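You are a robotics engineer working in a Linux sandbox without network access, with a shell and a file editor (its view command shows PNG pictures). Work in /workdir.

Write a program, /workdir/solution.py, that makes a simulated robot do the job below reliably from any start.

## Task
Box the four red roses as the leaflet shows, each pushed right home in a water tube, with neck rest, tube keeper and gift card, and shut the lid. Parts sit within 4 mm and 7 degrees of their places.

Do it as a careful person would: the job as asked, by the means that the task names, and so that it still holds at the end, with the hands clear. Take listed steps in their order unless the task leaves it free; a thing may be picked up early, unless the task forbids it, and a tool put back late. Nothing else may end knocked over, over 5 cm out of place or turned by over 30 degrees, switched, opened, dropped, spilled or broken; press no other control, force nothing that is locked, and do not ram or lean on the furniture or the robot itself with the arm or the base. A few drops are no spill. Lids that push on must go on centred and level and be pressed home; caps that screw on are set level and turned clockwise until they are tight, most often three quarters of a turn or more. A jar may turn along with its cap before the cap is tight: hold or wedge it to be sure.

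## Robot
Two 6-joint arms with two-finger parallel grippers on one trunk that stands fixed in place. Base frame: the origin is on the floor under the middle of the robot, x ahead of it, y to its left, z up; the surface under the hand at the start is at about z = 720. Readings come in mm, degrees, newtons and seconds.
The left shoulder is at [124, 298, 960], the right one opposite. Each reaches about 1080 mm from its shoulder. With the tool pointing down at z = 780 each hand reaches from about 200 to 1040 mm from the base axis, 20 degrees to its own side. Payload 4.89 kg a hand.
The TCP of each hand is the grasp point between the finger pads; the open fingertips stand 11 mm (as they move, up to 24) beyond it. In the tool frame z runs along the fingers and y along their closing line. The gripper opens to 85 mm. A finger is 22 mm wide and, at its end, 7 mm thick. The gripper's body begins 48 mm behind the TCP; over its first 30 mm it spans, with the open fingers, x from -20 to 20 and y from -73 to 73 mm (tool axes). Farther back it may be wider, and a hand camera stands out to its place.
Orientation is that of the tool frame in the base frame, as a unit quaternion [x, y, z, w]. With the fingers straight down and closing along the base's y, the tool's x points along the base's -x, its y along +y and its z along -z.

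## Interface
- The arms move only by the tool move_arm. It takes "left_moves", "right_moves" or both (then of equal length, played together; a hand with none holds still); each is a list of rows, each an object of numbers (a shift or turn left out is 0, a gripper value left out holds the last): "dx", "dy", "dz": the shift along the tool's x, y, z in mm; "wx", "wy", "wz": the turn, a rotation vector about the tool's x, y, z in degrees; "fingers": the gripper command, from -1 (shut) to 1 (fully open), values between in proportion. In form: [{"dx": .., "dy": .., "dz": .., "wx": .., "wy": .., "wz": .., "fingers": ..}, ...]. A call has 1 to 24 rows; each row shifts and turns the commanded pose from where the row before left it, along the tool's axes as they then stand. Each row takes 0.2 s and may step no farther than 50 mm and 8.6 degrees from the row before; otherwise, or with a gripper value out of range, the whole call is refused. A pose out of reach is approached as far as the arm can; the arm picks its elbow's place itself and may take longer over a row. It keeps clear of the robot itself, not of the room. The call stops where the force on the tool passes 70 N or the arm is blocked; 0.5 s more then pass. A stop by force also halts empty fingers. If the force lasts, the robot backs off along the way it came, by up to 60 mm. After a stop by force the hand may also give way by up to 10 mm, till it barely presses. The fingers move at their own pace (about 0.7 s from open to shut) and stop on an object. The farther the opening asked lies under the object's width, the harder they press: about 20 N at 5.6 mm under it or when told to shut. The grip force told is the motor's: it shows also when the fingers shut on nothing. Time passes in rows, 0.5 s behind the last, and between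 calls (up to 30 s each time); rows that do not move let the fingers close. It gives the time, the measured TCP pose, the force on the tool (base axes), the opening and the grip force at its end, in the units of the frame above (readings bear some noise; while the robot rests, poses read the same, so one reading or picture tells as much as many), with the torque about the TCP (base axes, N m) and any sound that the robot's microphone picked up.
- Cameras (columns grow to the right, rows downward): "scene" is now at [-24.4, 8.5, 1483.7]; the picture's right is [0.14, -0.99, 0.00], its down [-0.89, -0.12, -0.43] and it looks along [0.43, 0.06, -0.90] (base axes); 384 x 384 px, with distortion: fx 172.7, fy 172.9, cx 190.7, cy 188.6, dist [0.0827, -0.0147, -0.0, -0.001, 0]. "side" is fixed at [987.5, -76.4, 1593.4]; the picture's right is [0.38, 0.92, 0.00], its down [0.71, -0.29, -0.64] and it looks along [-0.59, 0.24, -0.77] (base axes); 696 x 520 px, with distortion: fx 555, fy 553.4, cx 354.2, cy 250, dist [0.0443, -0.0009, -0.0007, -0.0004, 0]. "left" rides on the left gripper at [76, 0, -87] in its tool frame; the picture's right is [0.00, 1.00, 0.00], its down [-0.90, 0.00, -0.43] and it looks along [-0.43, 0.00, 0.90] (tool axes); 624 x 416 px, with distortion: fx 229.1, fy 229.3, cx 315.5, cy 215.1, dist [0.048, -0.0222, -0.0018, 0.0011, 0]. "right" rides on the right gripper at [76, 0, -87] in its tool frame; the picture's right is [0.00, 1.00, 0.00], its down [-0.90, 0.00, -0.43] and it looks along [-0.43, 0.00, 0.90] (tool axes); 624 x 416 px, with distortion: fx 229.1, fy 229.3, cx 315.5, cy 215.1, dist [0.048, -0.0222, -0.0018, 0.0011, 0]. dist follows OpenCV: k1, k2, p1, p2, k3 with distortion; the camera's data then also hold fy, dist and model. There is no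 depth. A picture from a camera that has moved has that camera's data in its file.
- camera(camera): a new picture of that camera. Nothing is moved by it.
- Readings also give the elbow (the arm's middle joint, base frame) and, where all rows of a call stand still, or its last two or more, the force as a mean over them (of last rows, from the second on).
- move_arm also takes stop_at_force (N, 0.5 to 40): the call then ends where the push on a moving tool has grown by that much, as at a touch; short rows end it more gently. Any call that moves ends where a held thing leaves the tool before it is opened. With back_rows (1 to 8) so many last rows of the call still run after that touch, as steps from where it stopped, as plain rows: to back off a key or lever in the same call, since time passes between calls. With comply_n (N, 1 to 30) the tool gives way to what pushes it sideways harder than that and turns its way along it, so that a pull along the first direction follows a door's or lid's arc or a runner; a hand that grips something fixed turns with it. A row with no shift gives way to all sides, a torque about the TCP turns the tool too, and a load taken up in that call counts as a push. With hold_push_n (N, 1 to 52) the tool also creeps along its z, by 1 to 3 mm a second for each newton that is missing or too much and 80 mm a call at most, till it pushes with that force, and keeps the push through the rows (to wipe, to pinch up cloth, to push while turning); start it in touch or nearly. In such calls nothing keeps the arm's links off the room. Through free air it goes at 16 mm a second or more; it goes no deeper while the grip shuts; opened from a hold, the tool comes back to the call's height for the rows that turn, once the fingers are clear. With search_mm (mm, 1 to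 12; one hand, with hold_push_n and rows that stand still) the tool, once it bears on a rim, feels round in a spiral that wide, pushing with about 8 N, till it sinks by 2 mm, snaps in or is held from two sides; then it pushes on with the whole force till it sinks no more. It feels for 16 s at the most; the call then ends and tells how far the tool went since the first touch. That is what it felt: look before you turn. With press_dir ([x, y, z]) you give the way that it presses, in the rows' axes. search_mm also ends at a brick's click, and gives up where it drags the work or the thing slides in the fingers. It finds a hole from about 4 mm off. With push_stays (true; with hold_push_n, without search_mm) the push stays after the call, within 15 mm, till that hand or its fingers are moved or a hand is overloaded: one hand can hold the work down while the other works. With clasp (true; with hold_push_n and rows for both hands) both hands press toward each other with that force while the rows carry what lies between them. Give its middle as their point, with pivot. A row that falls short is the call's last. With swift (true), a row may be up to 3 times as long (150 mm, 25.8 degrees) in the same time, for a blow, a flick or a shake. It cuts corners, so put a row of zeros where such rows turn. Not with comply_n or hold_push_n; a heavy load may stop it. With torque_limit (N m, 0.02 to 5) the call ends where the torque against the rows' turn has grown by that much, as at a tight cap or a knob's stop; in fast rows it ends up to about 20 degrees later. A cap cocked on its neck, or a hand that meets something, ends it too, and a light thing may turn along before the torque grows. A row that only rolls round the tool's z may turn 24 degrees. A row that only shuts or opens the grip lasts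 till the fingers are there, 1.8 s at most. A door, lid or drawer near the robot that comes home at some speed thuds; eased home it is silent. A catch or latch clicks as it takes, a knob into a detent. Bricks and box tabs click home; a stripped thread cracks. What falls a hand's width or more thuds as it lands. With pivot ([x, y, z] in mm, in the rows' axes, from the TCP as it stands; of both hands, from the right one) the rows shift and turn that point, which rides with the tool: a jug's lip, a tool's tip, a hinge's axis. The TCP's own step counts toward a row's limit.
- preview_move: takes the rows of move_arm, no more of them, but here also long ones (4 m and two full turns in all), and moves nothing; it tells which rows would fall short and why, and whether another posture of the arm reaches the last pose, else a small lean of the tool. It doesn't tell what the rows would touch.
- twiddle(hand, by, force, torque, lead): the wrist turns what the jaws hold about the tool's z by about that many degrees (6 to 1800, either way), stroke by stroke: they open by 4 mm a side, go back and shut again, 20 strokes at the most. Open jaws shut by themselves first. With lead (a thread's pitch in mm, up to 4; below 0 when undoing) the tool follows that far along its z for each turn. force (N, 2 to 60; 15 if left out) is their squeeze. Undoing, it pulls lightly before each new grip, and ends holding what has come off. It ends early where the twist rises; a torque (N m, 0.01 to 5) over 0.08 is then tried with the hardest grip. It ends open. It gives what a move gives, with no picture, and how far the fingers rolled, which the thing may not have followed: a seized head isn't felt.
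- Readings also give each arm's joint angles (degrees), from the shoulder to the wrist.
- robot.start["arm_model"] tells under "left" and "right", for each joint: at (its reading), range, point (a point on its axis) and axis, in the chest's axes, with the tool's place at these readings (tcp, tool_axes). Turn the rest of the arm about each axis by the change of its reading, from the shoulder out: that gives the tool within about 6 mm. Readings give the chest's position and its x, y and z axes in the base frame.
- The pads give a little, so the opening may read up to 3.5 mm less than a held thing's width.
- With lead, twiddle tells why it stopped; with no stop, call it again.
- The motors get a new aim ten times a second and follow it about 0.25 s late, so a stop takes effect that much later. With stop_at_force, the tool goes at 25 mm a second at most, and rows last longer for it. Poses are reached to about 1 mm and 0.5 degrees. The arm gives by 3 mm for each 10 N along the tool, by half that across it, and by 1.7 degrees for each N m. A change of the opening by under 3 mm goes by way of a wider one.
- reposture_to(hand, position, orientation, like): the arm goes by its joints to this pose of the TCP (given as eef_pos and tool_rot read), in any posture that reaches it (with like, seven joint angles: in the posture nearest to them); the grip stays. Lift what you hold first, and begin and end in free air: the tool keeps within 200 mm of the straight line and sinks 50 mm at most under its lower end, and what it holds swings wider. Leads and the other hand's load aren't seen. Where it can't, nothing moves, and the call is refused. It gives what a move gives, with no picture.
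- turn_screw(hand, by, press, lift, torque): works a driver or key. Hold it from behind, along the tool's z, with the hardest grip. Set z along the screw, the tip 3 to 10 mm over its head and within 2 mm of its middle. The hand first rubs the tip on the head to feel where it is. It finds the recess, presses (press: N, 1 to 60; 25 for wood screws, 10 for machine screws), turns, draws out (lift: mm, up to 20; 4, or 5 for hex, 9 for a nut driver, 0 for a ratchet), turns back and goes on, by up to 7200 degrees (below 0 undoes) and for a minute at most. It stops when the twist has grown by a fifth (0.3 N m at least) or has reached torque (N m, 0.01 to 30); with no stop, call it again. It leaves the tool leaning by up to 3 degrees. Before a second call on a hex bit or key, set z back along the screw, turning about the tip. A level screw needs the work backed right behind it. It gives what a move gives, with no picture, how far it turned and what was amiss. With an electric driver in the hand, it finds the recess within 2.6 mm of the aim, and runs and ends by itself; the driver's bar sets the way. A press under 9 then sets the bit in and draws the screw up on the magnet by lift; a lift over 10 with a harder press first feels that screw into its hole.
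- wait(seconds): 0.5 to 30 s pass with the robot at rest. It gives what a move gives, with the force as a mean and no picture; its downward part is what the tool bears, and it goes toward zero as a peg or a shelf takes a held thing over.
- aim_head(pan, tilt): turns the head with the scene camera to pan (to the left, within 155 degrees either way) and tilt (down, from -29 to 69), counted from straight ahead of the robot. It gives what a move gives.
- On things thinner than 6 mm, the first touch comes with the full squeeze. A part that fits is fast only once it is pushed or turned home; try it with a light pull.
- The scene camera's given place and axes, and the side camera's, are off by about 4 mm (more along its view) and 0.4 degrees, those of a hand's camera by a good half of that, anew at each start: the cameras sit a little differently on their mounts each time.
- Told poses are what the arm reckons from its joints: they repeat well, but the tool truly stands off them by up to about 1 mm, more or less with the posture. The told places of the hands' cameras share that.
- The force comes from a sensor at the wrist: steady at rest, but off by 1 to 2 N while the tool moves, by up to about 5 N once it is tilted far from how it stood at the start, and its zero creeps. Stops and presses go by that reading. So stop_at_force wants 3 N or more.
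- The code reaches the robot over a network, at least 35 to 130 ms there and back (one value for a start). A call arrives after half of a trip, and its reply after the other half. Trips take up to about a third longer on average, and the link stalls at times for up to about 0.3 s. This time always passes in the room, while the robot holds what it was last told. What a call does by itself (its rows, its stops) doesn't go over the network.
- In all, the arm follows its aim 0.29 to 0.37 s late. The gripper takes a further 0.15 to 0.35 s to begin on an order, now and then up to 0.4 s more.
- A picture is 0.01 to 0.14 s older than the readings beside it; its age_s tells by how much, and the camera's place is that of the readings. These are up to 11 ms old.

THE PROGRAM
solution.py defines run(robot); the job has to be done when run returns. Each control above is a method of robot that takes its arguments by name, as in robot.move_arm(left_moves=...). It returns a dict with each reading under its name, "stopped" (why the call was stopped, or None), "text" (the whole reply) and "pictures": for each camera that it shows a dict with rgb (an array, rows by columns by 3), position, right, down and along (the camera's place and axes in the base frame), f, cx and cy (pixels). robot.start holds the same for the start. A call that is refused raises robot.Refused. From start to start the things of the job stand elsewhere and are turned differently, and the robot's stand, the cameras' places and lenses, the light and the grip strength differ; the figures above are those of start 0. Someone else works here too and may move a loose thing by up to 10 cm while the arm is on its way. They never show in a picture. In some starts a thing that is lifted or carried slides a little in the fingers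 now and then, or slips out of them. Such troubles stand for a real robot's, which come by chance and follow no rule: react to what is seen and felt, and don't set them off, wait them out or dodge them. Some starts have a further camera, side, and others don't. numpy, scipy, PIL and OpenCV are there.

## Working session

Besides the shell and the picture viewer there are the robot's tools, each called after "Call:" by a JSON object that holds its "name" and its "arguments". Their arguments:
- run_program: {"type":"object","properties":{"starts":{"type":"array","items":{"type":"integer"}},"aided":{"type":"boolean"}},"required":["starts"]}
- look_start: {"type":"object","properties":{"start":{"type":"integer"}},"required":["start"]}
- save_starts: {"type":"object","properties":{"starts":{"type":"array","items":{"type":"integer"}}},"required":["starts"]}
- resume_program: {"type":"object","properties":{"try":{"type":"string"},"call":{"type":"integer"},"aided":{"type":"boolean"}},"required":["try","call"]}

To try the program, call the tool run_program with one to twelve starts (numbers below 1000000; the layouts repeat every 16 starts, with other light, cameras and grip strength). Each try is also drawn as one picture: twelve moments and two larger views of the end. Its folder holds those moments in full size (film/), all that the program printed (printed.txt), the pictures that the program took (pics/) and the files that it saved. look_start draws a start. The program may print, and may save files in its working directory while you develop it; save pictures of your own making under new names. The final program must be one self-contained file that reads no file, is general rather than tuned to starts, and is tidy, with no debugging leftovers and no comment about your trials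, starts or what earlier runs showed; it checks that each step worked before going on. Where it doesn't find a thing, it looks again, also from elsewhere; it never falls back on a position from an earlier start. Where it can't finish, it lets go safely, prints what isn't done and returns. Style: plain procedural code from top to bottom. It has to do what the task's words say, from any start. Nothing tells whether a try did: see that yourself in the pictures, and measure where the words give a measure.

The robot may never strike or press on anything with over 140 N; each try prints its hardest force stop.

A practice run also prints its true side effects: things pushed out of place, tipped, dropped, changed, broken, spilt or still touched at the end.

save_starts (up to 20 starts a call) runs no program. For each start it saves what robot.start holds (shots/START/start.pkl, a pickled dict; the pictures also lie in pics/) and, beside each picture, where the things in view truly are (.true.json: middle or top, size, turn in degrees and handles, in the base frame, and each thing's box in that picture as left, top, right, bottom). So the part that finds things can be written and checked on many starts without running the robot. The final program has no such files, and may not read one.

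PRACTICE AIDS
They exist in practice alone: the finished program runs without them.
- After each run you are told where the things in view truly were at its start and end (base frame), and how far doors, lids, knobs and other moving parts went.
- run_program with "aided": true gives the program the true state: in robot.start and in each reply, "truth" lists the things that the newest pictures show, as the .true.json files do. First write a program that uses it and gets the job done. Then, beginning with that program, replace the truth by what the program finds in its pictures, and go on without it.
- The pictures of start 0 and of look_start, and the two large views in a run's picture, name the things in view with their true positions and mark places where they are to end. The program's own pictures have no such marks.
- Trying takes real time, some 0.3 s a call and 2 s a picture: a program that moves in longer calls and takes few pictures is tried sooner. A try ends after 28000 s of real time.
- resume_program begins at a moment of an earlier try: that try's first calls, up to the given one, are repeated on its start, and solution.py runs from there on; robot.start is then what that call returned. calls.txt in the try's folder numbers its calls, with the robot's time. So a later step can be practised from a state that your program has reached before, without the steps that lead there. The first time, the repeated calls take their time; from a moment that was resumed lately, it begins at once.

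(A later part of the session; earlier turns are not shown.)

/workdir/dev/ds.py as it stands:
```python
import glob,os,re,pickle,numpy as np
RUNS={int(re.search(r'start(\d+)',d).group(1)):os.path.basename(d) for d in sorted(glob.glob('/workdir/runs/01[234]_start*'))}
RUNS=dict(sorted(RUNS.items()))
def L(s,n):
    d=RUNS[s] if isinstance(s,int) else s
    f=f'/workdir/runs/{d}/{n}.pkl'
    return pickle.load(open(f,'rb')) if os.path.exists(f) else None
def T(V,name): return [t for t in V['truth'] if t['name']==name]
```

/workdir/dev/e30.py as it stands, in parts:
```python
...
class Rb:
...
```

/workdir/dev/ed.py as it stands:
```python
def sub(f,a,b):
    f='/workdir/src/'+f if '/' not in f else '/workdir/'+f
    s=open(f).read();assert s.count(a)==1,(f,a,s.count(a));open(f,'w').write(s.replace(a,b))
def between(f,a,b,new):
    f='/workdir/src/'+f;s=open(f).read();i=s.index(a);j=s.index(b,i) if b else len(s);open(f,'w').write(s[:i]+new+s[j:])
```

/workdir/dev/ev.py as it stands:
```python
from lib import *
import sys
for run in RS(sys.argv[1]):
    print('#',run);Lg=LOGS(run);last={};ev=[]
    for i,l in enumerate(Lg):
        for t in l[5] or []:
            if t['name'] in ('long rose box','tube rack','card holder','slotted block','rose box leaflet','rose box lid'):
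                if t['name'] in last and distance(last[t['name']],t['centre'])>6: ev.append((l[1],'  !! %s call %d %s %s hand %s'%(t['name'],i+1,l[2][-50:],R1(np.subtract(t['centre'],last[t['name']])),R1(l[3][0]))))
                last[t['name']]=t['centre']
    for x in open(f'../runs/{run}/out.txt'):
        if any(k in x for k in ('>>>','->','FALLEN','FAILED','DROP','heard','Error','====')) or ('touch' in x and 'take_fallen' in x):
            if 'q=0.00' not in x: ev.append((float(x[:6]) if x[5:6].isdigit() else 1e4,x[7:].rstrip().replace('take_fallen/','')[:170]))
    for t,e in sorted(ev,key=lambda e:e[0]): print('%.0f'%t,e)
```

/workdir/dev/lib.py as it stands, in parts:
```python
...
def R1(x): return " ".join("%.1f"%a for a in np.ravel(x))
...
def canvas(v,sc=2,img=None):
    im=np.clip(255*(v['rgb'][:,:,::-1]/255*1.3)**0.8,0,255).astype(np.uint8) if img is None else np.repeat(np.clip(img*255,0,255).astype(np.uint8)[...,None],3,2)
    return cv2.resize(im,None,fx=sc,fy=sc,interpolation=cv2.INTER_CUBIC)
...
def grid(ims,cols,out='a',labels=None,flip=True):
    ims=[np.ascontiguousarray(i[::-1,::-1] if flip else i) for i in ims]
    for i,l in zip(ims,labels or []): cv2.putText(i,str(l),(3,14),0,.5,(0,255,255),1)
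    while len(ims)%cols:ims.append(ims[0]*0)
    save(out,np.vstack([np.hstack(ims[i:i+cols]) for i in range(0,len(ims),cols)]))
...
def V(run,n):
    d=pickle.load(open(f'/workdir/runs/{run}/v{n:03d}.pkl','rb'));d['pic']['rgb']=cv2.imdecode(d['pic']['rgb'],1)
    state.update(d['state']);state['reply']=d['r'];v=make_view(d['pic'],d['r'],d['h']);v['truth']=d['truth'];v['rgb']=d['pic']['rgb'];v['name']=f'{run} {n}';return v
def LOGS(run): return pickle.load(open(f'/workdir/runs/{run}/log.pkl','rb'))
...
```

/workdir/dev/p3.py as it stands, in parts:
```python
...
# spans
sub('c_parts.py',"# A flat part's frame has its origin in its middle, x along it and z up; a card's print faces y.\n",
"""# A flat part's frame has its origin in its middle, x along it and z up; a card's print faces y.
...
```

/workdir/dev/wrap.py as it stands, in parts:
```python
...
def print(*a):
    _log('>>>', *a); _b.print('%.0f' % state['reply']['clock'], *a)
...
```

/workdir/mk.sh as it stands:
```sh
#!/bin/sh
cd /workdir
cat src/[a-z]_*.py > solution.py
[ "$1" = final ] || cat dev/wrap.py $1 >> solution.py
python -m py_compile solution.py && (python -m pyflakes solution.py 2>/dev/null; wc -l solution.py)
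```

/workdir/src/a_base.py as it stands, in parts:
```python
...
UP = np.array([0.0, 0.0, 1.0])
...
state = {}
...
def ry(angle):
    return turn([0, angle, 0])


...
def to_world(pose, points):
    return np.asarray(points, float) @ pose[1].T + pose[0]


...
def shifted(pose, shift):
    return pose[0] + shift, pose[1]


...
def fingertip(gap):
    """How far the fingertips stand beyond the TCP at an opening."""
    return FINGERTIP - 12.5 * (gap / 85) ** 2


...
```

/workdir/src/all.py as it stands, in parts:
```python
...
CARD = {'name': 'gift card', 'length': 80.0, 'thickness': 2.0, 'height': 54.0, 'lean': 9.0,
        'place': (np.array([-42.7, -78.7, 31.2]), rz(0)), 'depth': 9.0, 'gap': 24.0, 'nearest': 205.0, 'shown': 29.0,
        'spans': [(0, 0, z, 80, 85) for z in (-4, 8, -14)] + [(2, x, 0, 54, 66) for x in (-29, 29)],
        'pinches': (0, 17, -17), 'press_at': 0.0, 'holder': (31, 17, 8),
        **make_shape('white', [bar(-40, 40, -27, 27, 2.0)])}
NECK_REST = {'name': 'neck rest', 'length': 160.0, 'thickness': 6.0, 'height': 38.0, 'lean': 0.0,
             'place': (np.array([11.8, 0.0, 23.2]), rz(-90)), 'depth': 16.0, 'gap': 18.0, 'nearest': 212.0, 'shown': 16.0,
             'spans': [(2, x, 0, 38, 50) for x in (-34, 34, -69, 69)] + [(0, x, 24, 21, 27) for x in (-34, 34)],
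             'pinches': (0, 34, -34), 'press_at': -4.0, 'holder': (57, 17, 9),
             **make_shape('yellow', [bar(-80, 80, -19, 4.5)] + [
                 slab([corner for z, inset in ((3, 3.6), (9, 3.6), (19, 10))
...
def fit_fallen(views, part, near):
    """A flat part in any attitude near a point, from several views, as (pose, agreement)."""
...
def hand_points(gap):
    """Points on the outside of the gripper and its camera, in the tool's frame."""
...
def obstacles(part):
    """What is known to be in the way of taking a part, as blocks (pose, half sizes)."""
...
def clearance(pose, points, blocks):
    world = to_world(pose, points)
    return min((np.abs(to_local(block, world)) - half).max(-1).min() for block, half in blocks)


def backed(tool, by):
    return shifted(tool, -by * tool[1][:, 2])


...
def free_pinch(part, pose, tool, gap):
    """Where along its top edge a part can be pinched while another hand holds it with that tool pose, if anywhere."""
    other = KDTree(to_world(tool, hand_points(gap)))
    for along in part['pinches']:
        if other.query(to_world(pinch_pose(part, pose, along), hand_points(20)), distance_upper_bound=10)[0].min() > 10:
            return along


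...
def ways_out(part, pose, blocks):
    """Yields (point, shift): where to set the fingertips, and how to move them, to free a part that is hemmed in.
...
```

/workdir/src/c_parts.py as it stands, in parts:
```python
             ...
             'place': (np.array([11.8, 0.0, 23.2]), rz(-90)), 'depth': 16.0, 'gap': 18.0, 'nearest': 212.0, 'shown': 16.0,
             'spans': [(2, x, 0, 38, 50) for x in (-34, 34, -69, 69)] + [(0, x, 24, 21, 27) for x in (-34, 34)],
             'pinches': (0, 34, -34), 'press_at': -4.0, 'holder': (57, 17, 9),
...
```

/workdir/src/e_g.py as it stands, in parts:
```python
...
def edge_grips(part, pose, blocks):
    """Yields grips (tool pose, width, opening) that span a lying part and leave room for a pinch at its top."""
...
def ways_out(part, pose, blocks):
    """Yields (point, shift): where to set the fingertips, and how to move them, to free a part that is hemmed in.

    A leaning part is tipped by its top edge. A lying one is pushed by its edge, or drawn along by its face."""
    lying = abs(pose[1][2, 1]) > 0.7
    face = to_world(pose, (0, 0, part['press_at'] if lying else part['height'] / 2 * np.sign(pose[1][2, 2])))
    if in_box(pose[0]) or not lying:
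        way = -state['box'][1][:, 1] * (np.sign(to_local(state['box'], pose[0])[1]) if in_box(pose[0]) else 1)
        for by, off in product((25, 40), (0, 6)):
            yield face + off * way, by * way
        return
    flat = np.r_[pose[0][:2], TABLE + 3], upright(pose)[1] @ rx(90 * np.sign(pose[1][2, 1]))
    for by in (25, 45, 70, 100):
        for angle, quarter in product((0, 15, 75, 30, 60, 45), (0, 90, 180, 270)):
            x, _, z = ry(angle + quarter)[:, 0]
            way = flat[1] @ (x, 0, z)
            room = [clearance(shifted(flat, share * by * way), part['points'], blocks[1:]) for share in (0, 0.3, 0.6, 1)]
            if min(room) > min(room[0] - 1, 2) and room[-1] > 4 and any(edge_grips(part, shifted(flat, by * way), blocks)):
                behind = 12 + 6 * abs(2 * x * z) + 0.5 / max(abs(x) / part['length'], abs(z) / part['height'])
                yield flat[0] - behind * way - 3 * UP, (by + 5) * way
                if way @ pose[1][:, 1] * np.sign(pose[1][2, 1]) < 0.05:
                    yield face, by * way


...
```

```bash
cd /workdir/dev && cat > e31.py <<'E'
from lib import *
exec(open('e30.py').read().split('for run,part')[0].split('\n',1)[1])
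names=['table','stand','lid','rack','wall+','end+','wall-','end-','c1','c2','c3','h1','p1','h2','p2','h3','p3']
def case(run,part,k):
  lines=open(f'../runs/{run}/out.txt').read().split('=====')[2 if part is CARD else 3].split('\n');sets=[];cur=[]
  for l in lines:
    if ' LOOK ' in l and 'survey' in l: cur.append(int(l.split()[2]))
    if 'FALLEN' in l:
        if float(l.split('q=')[1][:4])>0.55: sets.append(cur)
        cur=[]
  vs=[V(run,n) for n in sets[k]];state['robot']=Rb()
  for l in LOGS(run)[:30]:
        ts=[t for t in l[5] or [] if t['name']=='water tube']
        if len(ts)==4: state['tubes']=[(np.array(t['centre']),0) for t in ts]
  t=[t for v in vs for t in v['truth'] if t['name']==part['name']][0]
  pose,q=fit_fallen(vs,part,np.array(t['centre']));return pose,obstacles(part),vs
def why(part,pose,blocks,leans=(0,)):
    into = -pose[1][:, 1] * np.sign(pose[1][2, 1])
    for lean, (axis, x, z, width, gap), side in product(leans, part['spans'], (1, -1)):
        closing = side * pose[1][:, axis]
        axes = np.c_[np.cross(closing, into), closing, into] @ ry(lean)
        tool = backed((to_world(pose, (x, 0, z)), axes), fingertip(gap))
        c=[min(clearance(backed(tool,by),hand_points(gap),[b]) for by in (4,25)) for b in blocks]
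        if axes[0,0]<0.5: print('  ',lean,axis,x,z,side,np.argmin(c),'%.1f'%min(c),free_pinch(part,pose,tool,gap))
if __name__=='__main__':
  ims=[]
  for a in (('025_start2',NECK_REST,0),('025_start7',NECK_REST,1),('025_start9',NECK_REST,0),('025_start3',CARD,1)):
    pose,blocks,vs=case(*a);print(a[0],'top points to',R1(pose[1][:,2]));why(a[1],pose,blocks);ims.append(canvas(vs[0],1))
  print([ (R1(s),) for p,s in islice(ways_out(CARD,pose,blocks),6)])
  why(CARD,shifted(pose,np.array([-25,0,0])),blocks)
  grid(ims,2)
E
python e31.py
```

```text
025_start2 top points to 1.0 0.1 0.0
   0 2 -34 0 1 15 -2.8 34
   0 2 -34 0 -1 15 -2.8 34
   0 2 34 0 1 12 -3.9 -34
   0 2 34 0 -1 12 -3.9 -34
   0 2 -69 0 1 14 -5.0 0
   0 2 -69 0 -1 14 -5.0 0
   0 2 69 0 1 12 -4.0 0
   0 2 69 0 -1 12 -4.0 0
   0 0 -34 24 -1 6 -2.0 34
   0 0 34 24 -1 12 -4.0 -34
025_start7 top points to -1.0 0.1 0.0
   0 2 -34 0 1 14 -7.0 34
   0 2 -34 0 -1 14 -7.0 34
   0 2 34 0 1 14 -7.0 -34
   0 2 34 0 -1 14 -7.0 -34
   0 2 -69 0 1 14 -7.0 0
   0 2 -69 0 -1 14 -7.0 0
   0 2 69 0 1 15 -3.6 0
   0 2 69 0 -1 15 -3.6 0
   0 0 -34 24 -1 14 -7.0 34
   0 0 34 24 -1 14 -7.0 -34
025_start9 top points to 1.0 -0.1 0.0
   0 2 -34 0 1 6 -2.0 34
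   0 2 -34 0 -1 6 -2.0 34
   0 2 34 0 1 12 -4.0 -34
   0 2 34 0 -1 12 -4.0 -34
   0 2 -69 0 1 6 -1.7 0
   0 2 -69 0 -1 6 -1.7 0
   0 2 69 0 1 12 -3.9 0
   0 2 69 0 -1 12 -3.9 0
   0 0 -34 24 -1 12 -3.7 34
   0 0 34 24 -1 12 -3.5 -34
025_start3 top points to -1.0 0.1 0.0
   0 0 0 -4 -1 11 -5.0 0
   0 0 0 8 -1 11 -5.0 0
   0 0 0 -14 -1 11 -5.0 0
   0 2 -29 0 1 13 -3.8 17
   0 2 -29 0 -1 13 -3.8 17
   0 2 29 0 1 6 -1.9 -17
   0 2 29 0 -1 6 -1.9 -17
[]
   0 0 0 -4 -1 15 -3.6 0
   0 0 0 8 -1 13 -4.0 0
   0 0 0 -14 -1 11 -5.0 0
   0 2 -29 0 1 6 1.0 17
   0 2 -29 0 -1 6 1.0 17
   0 2 29 0 1 11 2.2 -17
   0 2 29 0 -1 11 2.2 -17
```

View /workdir/pics/a.png

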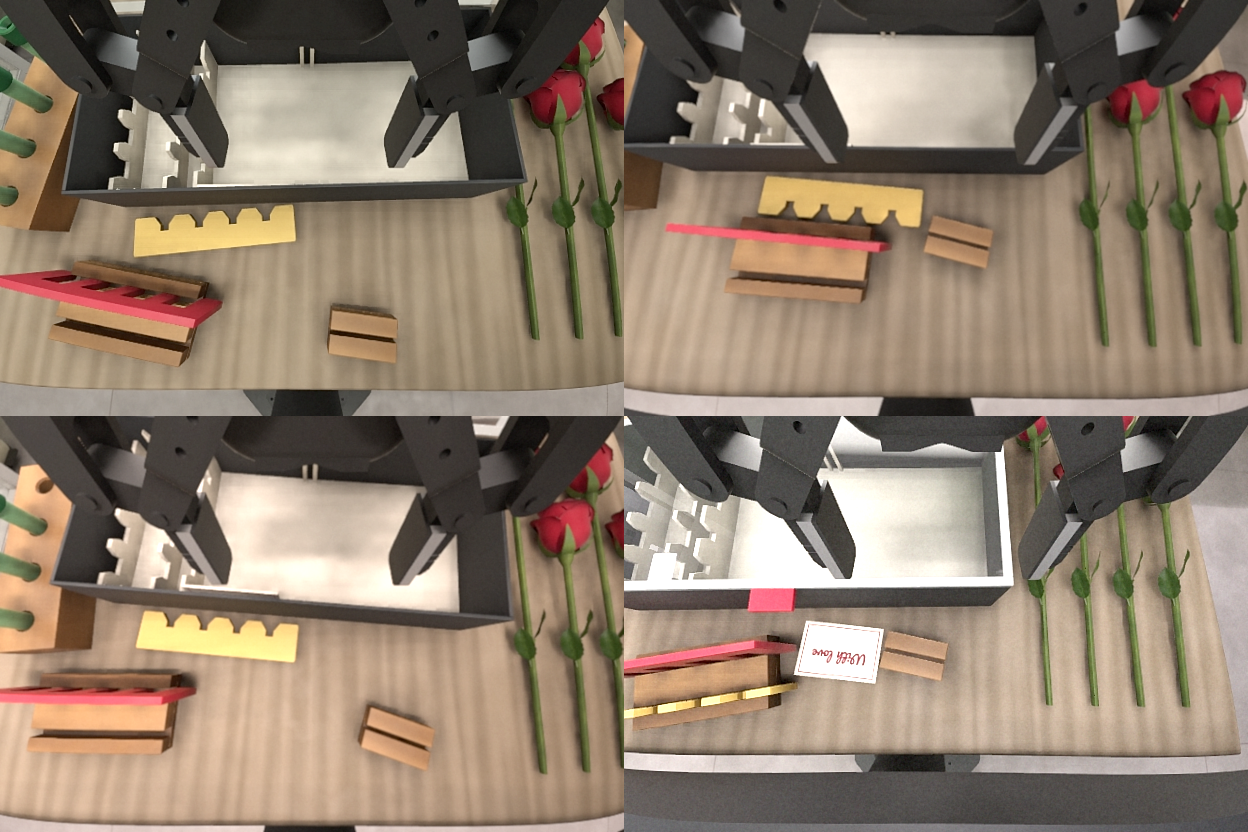

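```bash
cd /workdir/dev && cat > p4.py <<'E'
from ed import *
sub('c_parts.py'," + [(0, x, 24, 21, 27) for x in (-34, 34)],",",")
sub('e_g.py',"""            room = [clearance(shifted(flat, share * by * way), part['points'], blocks[1:]) for share in (0, 0.3, 0.6, 1)]
            if min(room) > min(room[0] - 1, 2) and room[-1] > 4 and any(edge_grips(part, shifted(flat, by * way), blocks)):
""","""            room = [clearance(shifted(flat, share * by * way + 5 * UP), part['points'], blocks[1:])
                    for share in (0, 0.25, 0.5, 0.75, 1)]
            if min(room) > min(room[0], 0) - 1.5 and room[-1] > -1.5 and any(edge_grips(part, shifted(flat, by * way), blocks)):
""")
E
python p4.py && python e30.py | cut -c1-200 && cd .. && ./mk.sh dev/drop2.py
```

```text
025_start2 neck rest q 0.87 -83.8 -113.1 3.0 err -0.3 0.3 0.0 tilt 90/90 pinch [] grips [] shove [] 0.3 3.1
025_start2 neck rest q 0.91 -83.7 -113.1 3.0 err -0.3 0.2 0.0 tilt 90/90 pinch [] grips [] shove [] 0.2 2.6
025_start5 neck rest q 0.93 18.4 -13.1 7.2 err 0.4 0.4 0.2 tilt 90/90 pinch [] grips [38, 38, 38, 38, 38, 38, 38] shove ['25.0 0.3 0.0'] 0.4 0.0
025_start5 neck rest q 0.90 12.4 -24.5 7.2 err -0.1 0.3 0.2 tilt 90/90 pinch [] grips [38, 38, 38, 38, 38, 38, 38, 38, 38, 38, 38, 38, 38, 38, 38, 38] shove ['25.0 0.3 0.0'] 0.6 0.0
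025_start7 neck rest q 0.79 -28.1 -112.7 20.7 err -0.5 0.1 1.7 tilt 1/0 pinch [(16.0, 0, 0), (16.0, 34, 0)] grips [] shove ['-25.0 -0.2 -0.0'] 0.0 0.4
025_start7 neck rest q 0.73 -27.5 -114.4 3.0 err 0.8 0.5 0.0 tilt 90/90 pinch [] grips [] shove [] 0.3 1.2
025_start9 neck rest q 0.94 -66.3 -110.5 3.0 err -0.1 -0.9 0.0 tilt 90/90 pinch [] grips [] shove [] 0.3 4.5
025_start9 neck rest q 0.95 -133.9 -110.2 3.0 err -0.6 -0.6 0.0 tilt 90/90 pinch [] grips [] shove [] 0.2 2.7
025_start13 neck rest q 0.61 -45.8 -95.5 18.1 err -0.4 -22.3 -0.9 tilt 178/0 pinch [] grips [] shove [] 0.0 0.8
025_start13 neck rest q 0.66 -49.4 -94.9 18.7 err -0.0 -18.8 -0.3 tilt 175/0 pinch [] grips [] shove [] 0.0 0.7
025_start3 gift card q 0.71 34.0 -94.9 26.8 err -0.6 0.1 -0.2 tilt 11/12 pinch [] grips [] shove ['-25.0 -0.2 -0.0'] 0.0 0.6
025_start3 gift card q 0.96 28.7 -129.7 1.0 err 0.6 0.0 0.0 tilt 90/90 pinch [] grips [] shove [] 0.2 0.1
025_start4 gift card q 0.72 -31.2 -111.8 11.2 err 0.8 -0.7 0.2 tilt 67/68 pinch [] grips [80] shove ['-6.1 -74.8 0.0'] 0.2 2.4
025_start5 gift card q 0.99 47.8 -97.8 24.3 err -0.7 0.6 0.3 tilt 26/27 pinch [] grips [80, 80] shove ['-25.0 -0.1 -0.0'] 0.1 0.4
025_start5 gift card q 1.00 48.2 -98.4 23.8 err -1.3 0.2 -0.2 tilt 29/30 pinch [] grips [80, 80, 80] shove ['-25.0 -0.1 -0.0'] 0.1 0.6
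1680 solution.py
```

Call:
{"name": "run_program", "arguments": {"starts": [2,3,4,5,8,9,10,14], "aided": true}}

```text
start 2: the program ran to its end; ended at 284 s after 158 calls; force stops 0; side effects: rb rest is still touched; picture: runs/026_start2/film.png
truly, at the start (base frame, mm): long rose box middle [528.0, 11.0, 752.0], turned -88.0 degrees; neck rest middle [324.0, 166.0, 745.0], turned -101.0 degrees; tube keeper middle [359.0, 159.0, 753.0], turned -101.0 degrees; gift card middle [318.0, -49.0, 753.0], turned -96.0 degrees; water tube middle [443.0, 270.0, 766.0], turned -98.0 degrees; water tube middle [488.0, 264.0, 766.0], turned -98.0 degrees; water tube middle [534.0, 257.0, 766.0], turned -98.0 degrees; water tube middle [580.0, 251.0, 766.0], turned -98.0 degrees; long red rose middle [482.0, -214.0, 733.0], turned 0.0 degrees; short red rose middle [447.0, -257.0, 734.0], turned 0.0 degrees; long red rose middle [482.0, -300.0, 733.0], turned 0.0 degrees; short red rose middle [446.0, -343.0, 734.0], turned 0.0 degrees; tube rack middle [511.0, 260.0, 738.0], turned -98.0 degrees; rose box lid middle [646.0, 15.0, 863.0], turned to 112.0 degrees (shut 0.0, open 112.0); rose box leaflet middle [793.0, -121.0, 853.0], turned -92.0 degrees; slotted block middle [341.0, 163.0, 729.0], turned -101.0 degrees
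truly, at the end (base frame, mm): long rose box middle [528.0, 11.0, 752.0], turned -88.0 degrees; neck rest middle [347.0, 136.0, 898.0], turned -113.0 degrees; tube keeper middle [359.0, 159.0, 753.0], turned -101.0 degrees; gift card middle [318.0, -50.0, 753.0], turned -96.0 degrees; water tube middle [443.0, 270.0, 766.0], turned -98.0 degrees; water tube middle [488.0, 264.0, 766.0], turned -98.0 degrees; water tube middle [534.0, 257.0, 766.0], turned -98.0 degrees; water tube middle [580.0, 251.0, 766.0], turned -98.0 degrees; long red rose middle [482.0, -214.0, 733.0], turned 0.0 degrees; short red rose middle [447.0, -257.0, 734.0], turned 0.0 degrees; long red rose middle [482.0, -300.0, 733.0], turned 0.0 degrees; short red rose middle [446.0, -343.0, 734.0], turned 0.0 degrees; slotted block middle [341.0, 163.0, 729.0], turned -101.0 degrees; card holder middle [321.0, -50.0, 728.0], turned -96.0 degrees; tube rack middle [511.0, 260.0, 738.0], turned -98.0 degrees; rose box lid middle [646.0, 15.0, 863.0], turned to 112.0 degrees (shut 0.0, open 112.0)
truly, parts that move: rose box lid turns from 0 (shut) to 112 (open) degrees: 112 at the start, 112 to 112 on the way, 112 at the end
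60 neck rest: it slipped out of the fingers.
272 neck rest: the arm could not get there.
276 The right hand could not be cleared: the arm could not get there.
281 neck rest: the arm could not get there.
283 The right hand could not be cleared: the arm could not get there.

start 3: the program ran to its end; ended at 162 s after 104 calls; force stops 0; side effects: none; picture: runs/026_start3/film.png
truly, at the start (base frame, mm): long rose box middle [394.0, 71.0, 752.0], turned -89.0 degrees; neck rest middle [220.0, 155.0, 745.0], turned -81.0 degrees; tube keeper middle [256.0, 161.0, 753.0], turned -81.0 degrees; gift card middle [258.0, -34.0, 753.0], turned -102.0 degrees; water tube middle [349.0, 307.0, 766.0], turned -85.0 degrees; water tube middle [395.0, 312.0, 766.0], turned -85.0 degrees; water tube middle [441.0, 316.0, 766.0], turned -85.0 degrees; water tube middle [486.0, 320.0, 766.0], turned -85.0 degrees; long red rose middle [382.0, -164.0, 733.0], turned 0.0 degrees; short red rose middle [347.0, -207.0, 734.0], turned 0.0 degrees; long red rose middle [382.0, -250.0, 733.0], turned 0.0 degrees; short red rose middle [347.0, -293.0, 734.0], turned 0.0 degrees; rose box lid middle [512.0, 72.0, 863.0], turned to 112.0 degrees (shut 0.0, open 112.0); rose box leaflet middle [715.0, 11.0, 853.0], turned -89.0 degrees; satin reel middle [880.0, 305.0, 733.0], turned 180.0 degrees; satin reel middle [868.0, 215.0, 733.0], turned 180.0 degrees
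truly, at the end (base frame, mm): long rose box middle [394.0, 71.0, 752.0], turned -89.0 degrees; neck rest middle [299.0, 135.0, 738.0], turned -89.0 degrees; tube keeper middle [256.0, 161.0, 753.0], turned -81.0 degrees; gift card middle [258.0, -34.0, 753.0], turned -102.0 degrees; water tube middle [349.0, 307.0, 766.0], turned -85.0 degrees; water tube middle [395.0, 312.0, 766.0], turned -85.0 degrees; water tube middle [441.0, 316.0, 766.0], turned -85.0 degrees; water tube middle [486.0, 320.0, 766.0], turned -85.0 degrees; long red rose middle [382.0, -164.0, 733.0], turned 0.0 degrees; short red rose middle [347.0, -207.0, 734.0], turned 0.0 degrees; long red rose middle [382.0, -250.0, 733.0], turned 0.0 degrees; short red rose middle [347.0, -293.0, 734.0], turned 0.0 degrees; slotted block middle [238.0, 158.0, 729.0], turned -81.0 degrees; card holder middle [262.0, -35.0, 728.0], turned -102.0 degrees; rose box lid middle [512.0, 72.0, 863.0], turned to 112.0 degrees (shut 0.0, open 112.0); tube rack middle [418.0, 314.0, 738.0], turned -85.0 degrees
truly, parts that move: rose box lid turns from 0 (shut) to 112 (open) degrees: 112 at the start, 112 to 112 on the way, 112 at the end
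66 neck rest: it slipped out of the fingers.
100 neck rest: there is no room to get at it.
144 neck rest: there is no room to get at it.

start 4: the program ran to its end; ended at 309 s after 202 calls; force stops 0; side effects: none; picture: runs/026_start4/film.png
truly, at the start (base frame, mm): long rose box middle [516.0, -84.0, 752.0], turned -93.0 degrees; neck rest middle [337.0, 3.0, 745.0], turned -94.0 degrees; tube keeper middle [373.0, 0.0, 753.0], turned -94.0 degrees; gift card middle [326.0, -205.0, 753.0], turned -85.0 degrees; water tube middle [287.0, 156.0, 766.0], turned -85.0 degrees; water tube middle [333.0, 160.0, 766.0], turned -85.0 degrees; water tube middle [379.0, 165.0, 766.0], turned -85.0 degrees; water tube middle [425.0, 169.0, 766.0], turned -85.0 degrees; long red rose middle [432.0, -314.0, 733.0], turned 0.0 degrees; short red rose middle [397.0, -357.0, 734.0], turned 0.0 degrees; long red rose middle [432.0, -400.0, 733.0], turned 0.0 degrees; short red rose middle [397.0, -443.0, 734.0], turned 0.0 degrees; rose box lid middle [634.0, -90.0, 863.0], turned to 112.0 degrees (shut 0.0, open 112.0); rose box leaflet middle [732.0, -185.0, 853.0], turned -90.0 degrees; satin reel middle [918.0, 65.0, 733.0], turned -180.0 degrees; satin reel middle [918.0, -25.0, 733.0], turned -180.0 degrees
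truly, at the end (base frame, mm): long rose box middle [516.0, -84.0, 752.0], turned -93.0 degrees; neck rest middle [516.0, -96.0, 743.0], turned 177.0 degrees; tube keeper middle [524.0, 60.0, 751.0], turned 177.0 degrees; gift card middle [326.0, -205.0, 753.0], turned -85.0 degrees; water tube middle [287.0, 156.0, 766.0], turned -85.0 degrees; water tube middle [333.0, 160.0, 766.0], turned -85.0 degrees; water tube middle [379.0, 165.0, 766.0], turned -85.0 degrees; water tube middle [425.0, 169.0, 766.0], turned -85.0 degrees; long red rose middle [432.0, -314.0, 733.0], turned 0.0 degrees; short red rose middle [397.0, -357.0, 734.0], turned 0.0 degrees; long red rose middle [432.0, -400.0, 733.0], turned 0.0 degrees; short red rose middle [397.0, -443.0, 734.0], turned 0.0 degrees; rose box lid middle [634.0, -90.0, 863.0], turned to 112.0 degrees (shut 0.0, open 112.0); slotted block middle [355.0, 1.0, 729.0], turned -94.0 degrees; tube rack middle [356.0, 163.0, 738.0], turned -85.0 degrees; rose box leaflet middle [732.0, -185.0, 853.0], turned -90.0 degrees
truly, parts that move: rose box lid turns from 0 (shut) to 112 (open) degrees: 112 at the start, 112 to 112 on the way, 112 at the end
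59 neck rest: it slipped out of the fingers.
228 tube keeper: it slipped out of the fingers.

start 5: the program ran to its end; ended at 156 s after 98 calls; force stops 0; side effects: none; picture: runs/026_start5/film.png
truly, at the start (base frame, mm): long rose box middle [401.0, 111.0, 752.0], turned -90.0 degrees; neck rest middle [235.0, 224.0, 745.0], turned -87.0 degrees; tube keeper middle [271.0, 225.0, 753.0], turned -87.0 degrees; gift card middle [241.0, -31.0, 753.0], turned -97.0 degrees; water tube middle [328.0, 352.0, 766.0], turned -88.0 degrees; water tube middle [374.0, 354.0, 766.0], turned -88.0 degrees; water tube middle [420.0, 355.0, 766.0], turned -88.0 degrees; water tube middle [466.0, 357.0, 766.0], turned -88.0 degrees; long red rose middle [382.0, -114.0, 733.0], turned 0.0 degrees; short red rose middle [347.0, -157.0, 734.0], turned 0.0 degrees; long red rose middle [382.0, -200.0, 733.0], turned 0.0 degrees; short red rose middle [347.0, -243.0, 734.0], turned 0.0 degrees; rose box leaflet middle [616.0, 180.0, 853.0], turned -91.0 degrees; rose box lid middle [518.0, 112.0, 863.0], turned to 112.0 degrees (shut 0.0, open 112.0); tube rack middle [397.0, 355.0, 738.0], turned -88.0 degrees; satin reel middle [880.0, 355.0, 733.0], turned 180.0 degrees
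truly, at the end (base frame, mm): long rose box middle [401.0, 111.0, 752.0], turned -90.0 degrees; neck rest middle [303.0, 179.0, 736.0], turned -90.0 degrees; tube keeper middle [271.0, 225.0, 753.0], turned -88.0 degrees; gift card middle [241.0, -31.0, 753.0], turned -97.0 degrees; water tube middle [328.0, 352.0, 766.0], turned -88.0 degrees; water tube middle [374.0, 354.0, 766.0], turned -88.0 degrees; water tube middle [420.0, 355.0, 766.0], turned -88.0 degrees; water tube middle [466.0, 357.0, 766.0], turned -88.0 degrees; long red rose middle [382.0, -114.0, 733.0], turned 0.0 degrees; short red rose middle [347.0, -157.0, 734.0], turned 0.0 degrees; long red rose middle [382.0, -200.0, 733.0], turned 0.0 degrees; short red rose middle [347.0, -243.0, 734.0], turned 0.0 degrees; slotted block middle [253.0, 224.0, 729.0], turned -87.0 degrees; rose box lid middle [518.0, 112.0, 863.0], turned to 112.0 degrees (shut 0.0, open 112.0); card holder middle [244.0, -32.0, 728.0], turned -97.0 degrees; tube rack middle [397.0, 355.0, 738.0], turned -88.0 degrees
truly, parts that move: rose box lid turns from 0 (shut) to 112 (open) degrees: 112 at the start, 112 to 112 on the way, 112 at the end
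60 neck rest: it slipped out of the fingers.
95 neck rest: there is no room to get at it.
138 neck rest: there is no room to get at it.

start 8: the program ran to its end; ended at 274 s after 172 calls; force stops 0; side effects: none; picture: runs/026_start8/film.png
truly, at the start (base frame, mm): long rose box middle [486.0, 22.0, 752.0], turned -91.0 degrees; neck rest middle [309.0, 150.0, 745.0], turned -76.0 degrees; tube keeper middle [343.0, 159.0, 753.0], turned -76.0 degrees; gift card middle [287.0, -98.0, 753.0], turned -96.0 degrees; water tube middle [394.0, 264.0, 758.0], turned -133.0 degrees; water tube middle [479.0, 269.0, 766.0], turned -84.0 degrees; water tube middle [525.0, 274.0, 766.0], turned -84.0 degrees; water tube middle [570.0, 278.0, 766.0], turned -84.0 degrees; long red rose middle [432.0, -214.0, 733.0], turned 0.0 degrees; short red rose middle [397.0, -257.0, 734.0], turned 0.0 degrees; long red rose middle [432.0, -300.0, 733.0], turned 0.0 degrees; short red rose middle [396.0, -343.0, 734.0], turned 0.0 degrees; rose box lid middle [603.0, 19.0, 863.0], turned to 112.0 degrees (shut 0.0, open 112.0); tube rack middle [502.0, 271.0, 738.0], turned -84.0 degrees; rose box leaflet middle [735.0, 25.0, 853.0], turned -88.0 degrees; slotted block middle [326.0, 154.0, 729.0], turned -76.0 degrees
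truly, at the end (base frame, mm): long rose box middle [486.0, 22.0, 752.0], turned -91.0 degrees; neck rest middle [486.0, 10.0, 743.0], turned 179.0 degrees; tube keeper middle [489.0, 167.0, 751.0], turned 178.0 degrees; gift card middle [287.0, -98.0, 753.0], turned -96.0 degrees; water tube middle [394.0, 264.0, 758.0], turned -133.0 degrees; water tube middle [479.0, 269.0, 766.0], turned -84.0 degrees; water tube middle [525.0, 274.0, 766.0], turned -84.0 degrees; water tube middle [570.0, 278.0, 766.0], turned -84.0 degrees; long red rose middle [432.0, -214.0, 733.0], turned 0.0 degrees; short red rose middle [397.0, -257.0, 734.0], turned 0.0 degrees; long red rose middle [432.0, -300.0, 733.0], turned 0.0 degrees; short red rose middle [396.0, -343.0, 734.0], turned 0.0 degrees; rose box lid middle [603.0, 20.0, 863.0], turned to 112.0 degrees (shut 0.0, open 112.0); tube rack middle [502.0, 271.0, 738.0], turned -84.0 degrees; slotted block middle [326.0, 154.0, 729.0], turned -76.0 degrees; rose box leaflet middle [735.0, 25.0, 853.0], turned -88.0 degrees
truly, parts that move: rose box lid turns from 0 (shut) to 112 (open) degrees: 112 at the start, 112 to 112 on the way, 112 at the end
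54 neck rest: it slipped out of the fingers.
185 tube keeper: it slipped out of the fingers.

start 9: the program ran to its end; ended at 372 s after 243 calls; force stops 0; side effects: none; picture: runs/026_start9/film.png
truly, at the start (base frame, mm): long rose box middle [446.0, 21.0, 752.0], turned -94.0 degrees; neck rest middle [252.0, 192.0, 745.0], turned -91.0 degrees; tube keeper middle [288.0, 192.0, 753.0], turned -91.0 degrees; gift card middle [246.0, -77.0, 753.0], turned -108.0 degrees; water tube middle [351.0, 257.0, 766.0], turned -85.0 degrees; water tube middle [397.0, 261.0, 766.0], turned -85.0 degrees; water tube middle [443.0, 265.0, 766.0], turned -85.0 degrees; water tube middle [528.0, 250.0, 758.0], turned -158.0 degrees; long red rose middle [382.0, -214.0, 733.0], turned 0.0 degrees; short red rose middle [347.0, -257.0, 734.0], turned 0.0 degrees; long red rose middle [382.0, -300.0, 733.0], turned 0.0 degrees; short red rose middle [346.0, -343.0, 734.0], turned 0.0 degrees; rose box lid middle [563.0, 12.0, 863.0], turned to 112.0 degrees (shut 0.0, open 112.0); tube rack middle [420.0, 263.0, 738.0], turned -85.0 degrees; rose box leaflet middle [697.0, -58.0, 853.0], turned -87.0 degrees; slotted block middle [270.0, 192.0, 729.0], turned -91.0 degrees
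truly, at the end (base frame, mm): long rose box middle [449.0, 19.0, 752.0], turned -95.0 degrees; neck rest middle [448.0, 7.0, 743.0], turned 175.0 degrees; tube keeper middle [463.0, 164.0, 751.0], turned 175.0 degrees; gift card middle [246.0, -77.0, 753.0], turned -108.0 degrees; water tube middle [355.0, 258.0, 766.0], turned -86.0 degrees; water tube middle [401.0, 262.0, 766.0], turned -86.0 degrees; water tube middle [447.0, 265.0, 766.0], turned -86.0 degrees; water tube middle [531.0, 250.0, 759.0], turned -162.0 degrees; long red rose middle [382.0, -214.0, 733.0], turned 0.0 degrees; short red rose middle [347.0, -257.0, 734.0], turned 0.0 degrees; long red rose middle [382.0, -300.0, 733.0], turned 0.0 degrees; short red rose middle [346.0, -343.0, 734.0], turned 0.0 degrees; rose box lid middle [566.0, 8.0, 863.0], turned to 112.0 degrees (shut 0.0, open 112.0); tube rack middle [425.0, 263.0, 738.0], turned -85.0 degrees; slotted block middle [269.0, 192.0, 729.0], turned -91.0 degrees; rose box leaflet middle [697.0, -58.0, 853.0], turned -87.0 degrees
truly, parts that move: rose box lid turns from 0 (shut) to 112 (open) degrees: 112 at the start, 112 to 112 on the way, 112 at the end
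56 neck rest: it slipped out of the fingers.
174 tube keeper: it slipped out of the fingers.
238 tube keeper: the box has moved.

start 10: the program ran to its end; ended at 336 s after 207 calls; force stops 0; side effects: none; picture: runs/026_start10/film.png
truly, at the start (base frame, mm): long rose box middle [571.0, 23.0, 752.0], turned -92.0 degrees; neck rest middle [394.0, 115.0, 745.0], turned -84.0 degrees; tube keeper middle [429.0, 119.0, 753.0], turned -84.0 degrees; gift card middle [314.0, -95.0, 753.0], turned -87.0 degrees; water tube middle [431.0, 257.0, 766.0], turned -83.0 degrees; water tube middle [477.0, 263.0, 766.0], turned -83.0 degrees; water tube middle [522.0, 268.0, 766.0], turned -83.0 degrees; water tube middle [568.0, 274.0, 766.0], turned -83.0 degrees; long red rose middle [482.0, -214.0, 733.0], turned 0.0 degrees; short red rose middle [447.0, -257.0, 734.0], turned 0.0 degrees; long red rose middle [482.0, -300.0, 733.0], turned 0.0 degrees; short red rose middle [446.0, -343.0, 734.0], turned 0.0 degrees; rose box lid middle [688.0, 18.0, 863.0], turned to 112.0 degrees (shut 0.0, open 112.0); tube rack middle [499.0, 266.0, 738.0], turned -83.0 degrees; slotted block middle [411.0, 117.0, 729.0], turned -84.0 degrees; rose box leaflet middle [796.0, 10.0, 853.0], turned -96.0 degrees
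truly, at the end (base frame, mm): long rose box middle [571.0, 22.0, 752.0], turned -92.0 degrees; neck rest middle [570.0, 10.0, 743.0], turned 178.0 degrees; tube keeper middle [576.0, 168.0, 751.0], turned -2.0 degrees; gift card middle [314.0, -95.0, 753.0], turned -87.0 degrees; water tube middle [431.0, 257.0, 766.0], turned -83.0 degrees; water tube middle [477.0, 263.0, 766.0], turned -83.0 degrees; water tube middle [522.0, 268.0, 766.0], turned -83.0 degrees; water tube middle [568.0, 274.0, 766.0], turned -83.0 degrees; long red rose middle [482.0, -214.0, 733.0], turned 0.0 degrees; short red rose middle [447.0, -257.0, 734.0], turned 0.0 degrees; long red rose middle [482.0, -300.0, 733.0], turned 0.0 degrees; short red rose middle [446.0, -343.0, 734.0], turned 0.0 degrees; rose box lid middle [688.0, 18.0, 863.0], turned to 112.0 degrees (shut 0.0, open 112.0); tube rack middle [499.0, 266.0, 738.0], turned -83.0 degrees; slotted block middle [412.0, 117.0, 729.0], turned -84.0 degrees; rose box leaflet middle [796.0, 10.0, 853.0], turned -96.0 degrees
truly, parts that move: rose box lid turns from 0 (shut) to 112 (open) degrees: 112 at the start, 112 to 112 on the way, 112 at the end
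52 neck rest: it slipped out of the fingers.
186 tube keeper: it slipped out of the fingers.

start 14: the program ran to its end; ended at 410 s after 274 calls; force stops 0; side effects: none; picture: runs/026_start14/film.png
truly, at the start (base frame, mm): long rose box middle [477.0, -23.0, 752.0], turned -91.0 degrees; neck rest middle [266.0, 17.0, 745.0], turned -94.0 degrees; tube keeper middle [302.0, 15.0, 753.0], turned -94.0 degrees; gift card middle [335.0, -131.0, 753.0], turned -83.0 degrees; water tube middle [330.0, 232.0, 758.0], turned 166.0 degrees; water tube middle [442.0, 219.0, 766.0], turned -92.0 degrees; water tube middle [488.0, 218.0, 766.0], turned -92.0 degrees; water tube middle [533.0, 217.0, 766.0], turned -92.0 degrees; long red rose middle [432.0, -264.0, 733.0], turned 0.0 degrees; short red rose middle [397.0, -307.0, 734.0], turned 0.0 degrees; long red rose middle [432.0, -350.0, 733.0], turned 0.0 degrees; short red rose middle [396.0, -393.0, 734.0], turned 0.0 degrees; rose box lid middle [595.0, -25.0, 863.0], turned to 112.0 degrees (shut 0.0, open 112.0); tube rack middle [465.0, 219.0, 738.0], turned -92.0 degrees; rose box leaflet middle [748.0, -93.0, 853.0], turned -95.0 degrees; card holder middle [338.0, -130.0, 728.0], turned -83.0 degrees
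truly, at the end (base frame, mm): long rose box middle [477.0, -22.0, 752.0], turned -91.0 degrees; neck rest middle [478.0, -34.0, 743.0], turned 179.0 degrees; tube keeper middle [481.0, 123.0, 751.0], turned -1.0 degrees; gift card middle [335.0, -131.0, 753.0], turned -83.0 degrees; water tube middle [330.0, 232.0, 758.0], turned 166.0 degrees; water tube middle [442.0, 219.0, 766.0], turned -92.0 degrees; water tube middle [488.0, 218.0, 766.0], turned -92.0 degrees; water tube middle [533.0, 217.0, 766.0], turned -92.0 degrees; long red rose middle [432.0, -264.0, 733.0], turned 0.0 degrees; short red rose middle [397.0, -307.0, 734.0], turned 0.0 degrees; long red rose middle [432.0, -350.0, 733.0], turned 0.0 degrees; short red rose middle [396.0, -393.0, 734.0], turned 0.0 degrees; rose box lid middle [595.0, -24.0, 863.0], turned to 112.0 degrees (shut 0.0, open 112.0); tube rack middle [465.0, 219.0, 738.0], turned -92.0 degrees; slotted block middle [285.0, 14.0, 729.0], turned -94.0 degrees; card holder middle [338.0, -130.0, 728.0], turned -83.0 degrees
truly, parts that move: rose box lid turns from 0 (shut) to 112 (open) degrees: 112 at the start, 112 to 112 on the way, 112 at the end
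54 neck rest: it slipped out of the fingers.
186 tube keeper: it slipped out of the fingers.
289 tube keeper: the arm could not get there.
```

```bash
cd /workdir/dev && python ev.py '026_*' | grep -v -e '===== box' -e 'MOVE FAILED slot_plate' -e 'slipped out' -e 'heard: thud' | cut -c1-230
```

```text
# 026_start2
28 ===== neck rest
57 DROP at row 3 from 334.1 166.4 879.2
96   FALLEN 3 q=0.92 box -74.6 -113.9 3.0 tilt 90 yaw -94 | err -0.0 -0.3 0.0 tilt 90
96   -> shove 409.0 82.9 747.0 z 0.0 0.0 -10.0 by -22.4 -11.2 -0.0
121   touch shove left -0.2 -0.6 -13.1
141   FALLEN 4 q=0.90 box -66.7 -132.0 3.0 tilt 90 yaw -93 | err 0.1 -0.7 0.0 tilt 90
141   -> shove 391.1 74.6 747.0 z 0.0 0.0 -10.0 by -7.9 -23.7 -0.0
172   touch shove left -0.6 -0.3 -12.9
195   FALLEN 4 q=0.86 box -47.6 -139.0 3.0 tilt 90 yaw -93 | err -0.3 0.0 0.0 tilt 90
195   -> hand_over
233   touch hand_over/span_lying left -0.1 -0.1 -6.5
260   -> pinch_free
272   MOVE FAILED hand_over/back_away 315.2 83.9 1050.0 at 329.4 59.8 1051.1 None ['left hand out of reach, approached as far as the arm can: row 4 (row 4: joint 4 at its end
272 >>> neck rest: the arm could not get there.
276   MOVE FAILED let_go/put_back 323.8 165.9 787.2 at 350.4 133.5 935.8 None ['right hand out of reach, approached as far as the arm can: row 6 (row 6: the arm would meet th
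276 >>> The right hand could not be cleared: the arm could not get there.
281   MOVE FAILED clear_hands 325.7 65.4 1100.0 at 325.6 65.5 1049.1 None ['left hand out of reach, approached as far as the arm can: row 1 (row 1: the arm would meet the oth
281 >>> neck rest: the arm could not get there.
283   MOVE FAILED let_go/put_back 323.8 165.9 787.2 at 347.0 136.1 925.7 None ['right hand out of reach, approached as far as the arm can: row 1 (row 1: the arm would meet th
283 >>> The right hand could not be cleared: the arm could not get there.
# 026_start3
27 ===== neck rest
62 DROP at row 1 from 230.5 154.6 880.3
100   FALLEN 3 q=0.89 box -64.1 -95.8 17.8 tilt 154 yaw -90 | err -0.2 -0.7 -0.2 tilt 152
100 >>> neck rest: there is no room to get at it.
144   FALLEN 3 q=0.88 box -64.2 -95.5 17.4 tilt 153 yaw -90 | err 0.1 -0.6 -0.6 tilt 152
144 >>> neck rest: there is no room to get at it.
# 026_start4
27 ===== neck rest
56 DROP at row 4 from 347.5 1.3 880.1
95   FALLEN 3 q=0.87 box 14.8 -26.7 7.2 tilt 90 yaw -118 | err 0.0 0.3 0.2 tilt 90
95   -> hand_over
127   touch hand_over/span_lying left -0.2 -0.2 -6.2
154   -> pinch_free
206 ===== tube keeper
225 DROP at row 1 from 373.5 -0.0 812.4
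228   MOVE FAILED take_part 383.5 0.0 880.0 at 383.7 -1.0 880.0 None []
260   FALLEN 4 q=0.92 box -76.3 -140.4 44.6 tilt 0 yaw -94 | err 0.0 -0.1 -0.4 tilt 0
281   -> pinch_free
# 026_start5
28 ===== neck rest
56 DROP at row 1 from 245.7 223.7 879.7
95   FALLEN 3 q=0.84 box -68.2 -97.5 15.6 tilt 37 yaw -89 | err -0.5 -0.2 -0.4 tilt 40
95 >>> neck rest: there is no room to get at it.
138   FALLEN 3 q=0.85 box -68.1 -97.6 15.5 tilt 37 yaw -90 | err -0.6 -0.2 -0.5 tilt 40
138 >>> neck rest: there is no room to get at it.
# 026_start8
28 ===== neck rest
51 DROP at row 0 from 307.4 150.4 797.1
54   MOVE FAILED take_part 317.4 150.4 880.0 at 318.2 150.4 880.3 None []
94   FALLEN 4 q=0.85 box -124.1 -174.5 37.4 tilt 2 yaw -77 | err -0.2 -0.4 0.4 tilt 0
120   -> pinch_free
155 ===== tube keeper
181 DROP at row 4 from 353.2 158.1 880.3
214   FALLEN 3 q=0.76 box -134.5 -54.9 52.6 tilt 3 yaw -108 | err 0.2 0.2 -1.4 tilt 2
235   -> pinch_free
# 026_start9
28 ===== neck rest
53 DROP at row 1 from 252.4 191.6 797.3
56   MOVE FAILED take_part 262.4 191.6 880.0 at 262.0 191.9 879.9 None []
92   FALLEN 3 q=0.86 box -159.8 -194.3 37.4 tilt 0 yaw -91 | err -0.1 -0.7 0.4 tilt 0
112   -> pinch_free
149 ===== tube keeper
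171 DROP at row 3 from 297.3 191.3 880.5
202   FALLEN 3 q=0.78 box -151.4 -94.4 46.4 tilt 17 yaw -107 | err -0.0 -0.5 0.4 tilt 17
224   -> pinch_free
228   !! rose box lid call 134 take_fallen/pinch_fallen/pinch_free/grip/play/play 4.0 -5.0 0.0 hand 368.2 201.8 808.5
238 >>> tube keeper: the box has moved.
306   FALLEN 4 q=0.82 box -157.2 -178.1 33.5 tilt 0 yaw -90 | err -0.8 -0.8 0.5 tilt 0
# 026_start10
28 ===== neck rest
49 DROP at row 1 from 393.3 114.9 796.7
52   MOVE FAILED take_part 403.3 114.9 880.0 at 403.2 114.8 880.2 None []
94   FALLEN 4 q=0.85 box -85.8 -172.3 37.0 tilt 1 yaw -84 | err 0.2 -0.1 -0.0 tilt 0
117   -> pinch_free
158 ===== tube keeper
183 DROP at row 0 from 430.3 119.0 812.8
186   MOVE FAILED take_part 440.3 119.0 880.0 at 440.2 119.7 879.5 None []
221   FALLEN 4 q=0.83 box -86.3 -170.6 20.8 tilt 89 yaw -84 | err -0.0 0.3 -0.2 tilt 90
221   -> hand_over
262   touch hand_over/span_lying left -0.4 0.4 -6.7
285   -> pinch_free
# 026_start14
26 ===== neck rest
51 DROP at row 0 from 265.6 17.7 796.9
54   MOVE FAILED take_part 275.6 17.7 880.0 at 275.8 17.3 880.5 None []
91   FALLEN 4 q=0.91 box -34.6 -205.8 37.6 tilt 1 yaw -96 | err 0.1 -0.4 0.6 tilt 0
115   -> pinch_free
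155 ===== tube keeper
183 DROP at row 0 from 303.0 14.7 813.1
186   MOVE FAILED take_part 313.0 14.7 880.0 at 313.0 14.5 879.4 None []
218   FALLEN 4 q=0.79 box -34.6 -202.6 20.7 tilt 91 yaw -95 | err -0.7 -0.5 -0.3 tilt 90
218   -> hand_over
259   touch hand_over/span_lying left 0.4 0.3 -5.9
282   -> pinch_free
289   MOVE FAILED hand_over/back_away 374.5 120.5 1038.7 at 388.5 96.1 1036.2 None ['left hand out of reach, approached as far as the arm can: row 4 (row 4: joint 6 at its en
289 >>> tube keeper: the arm could not get there.
347   FALLEN 4 q=0.81 box -32.1 -175.2 32.8 tilt 1 yaw -95 | err -0.4 -0.7 -0.2 tilt 0
```

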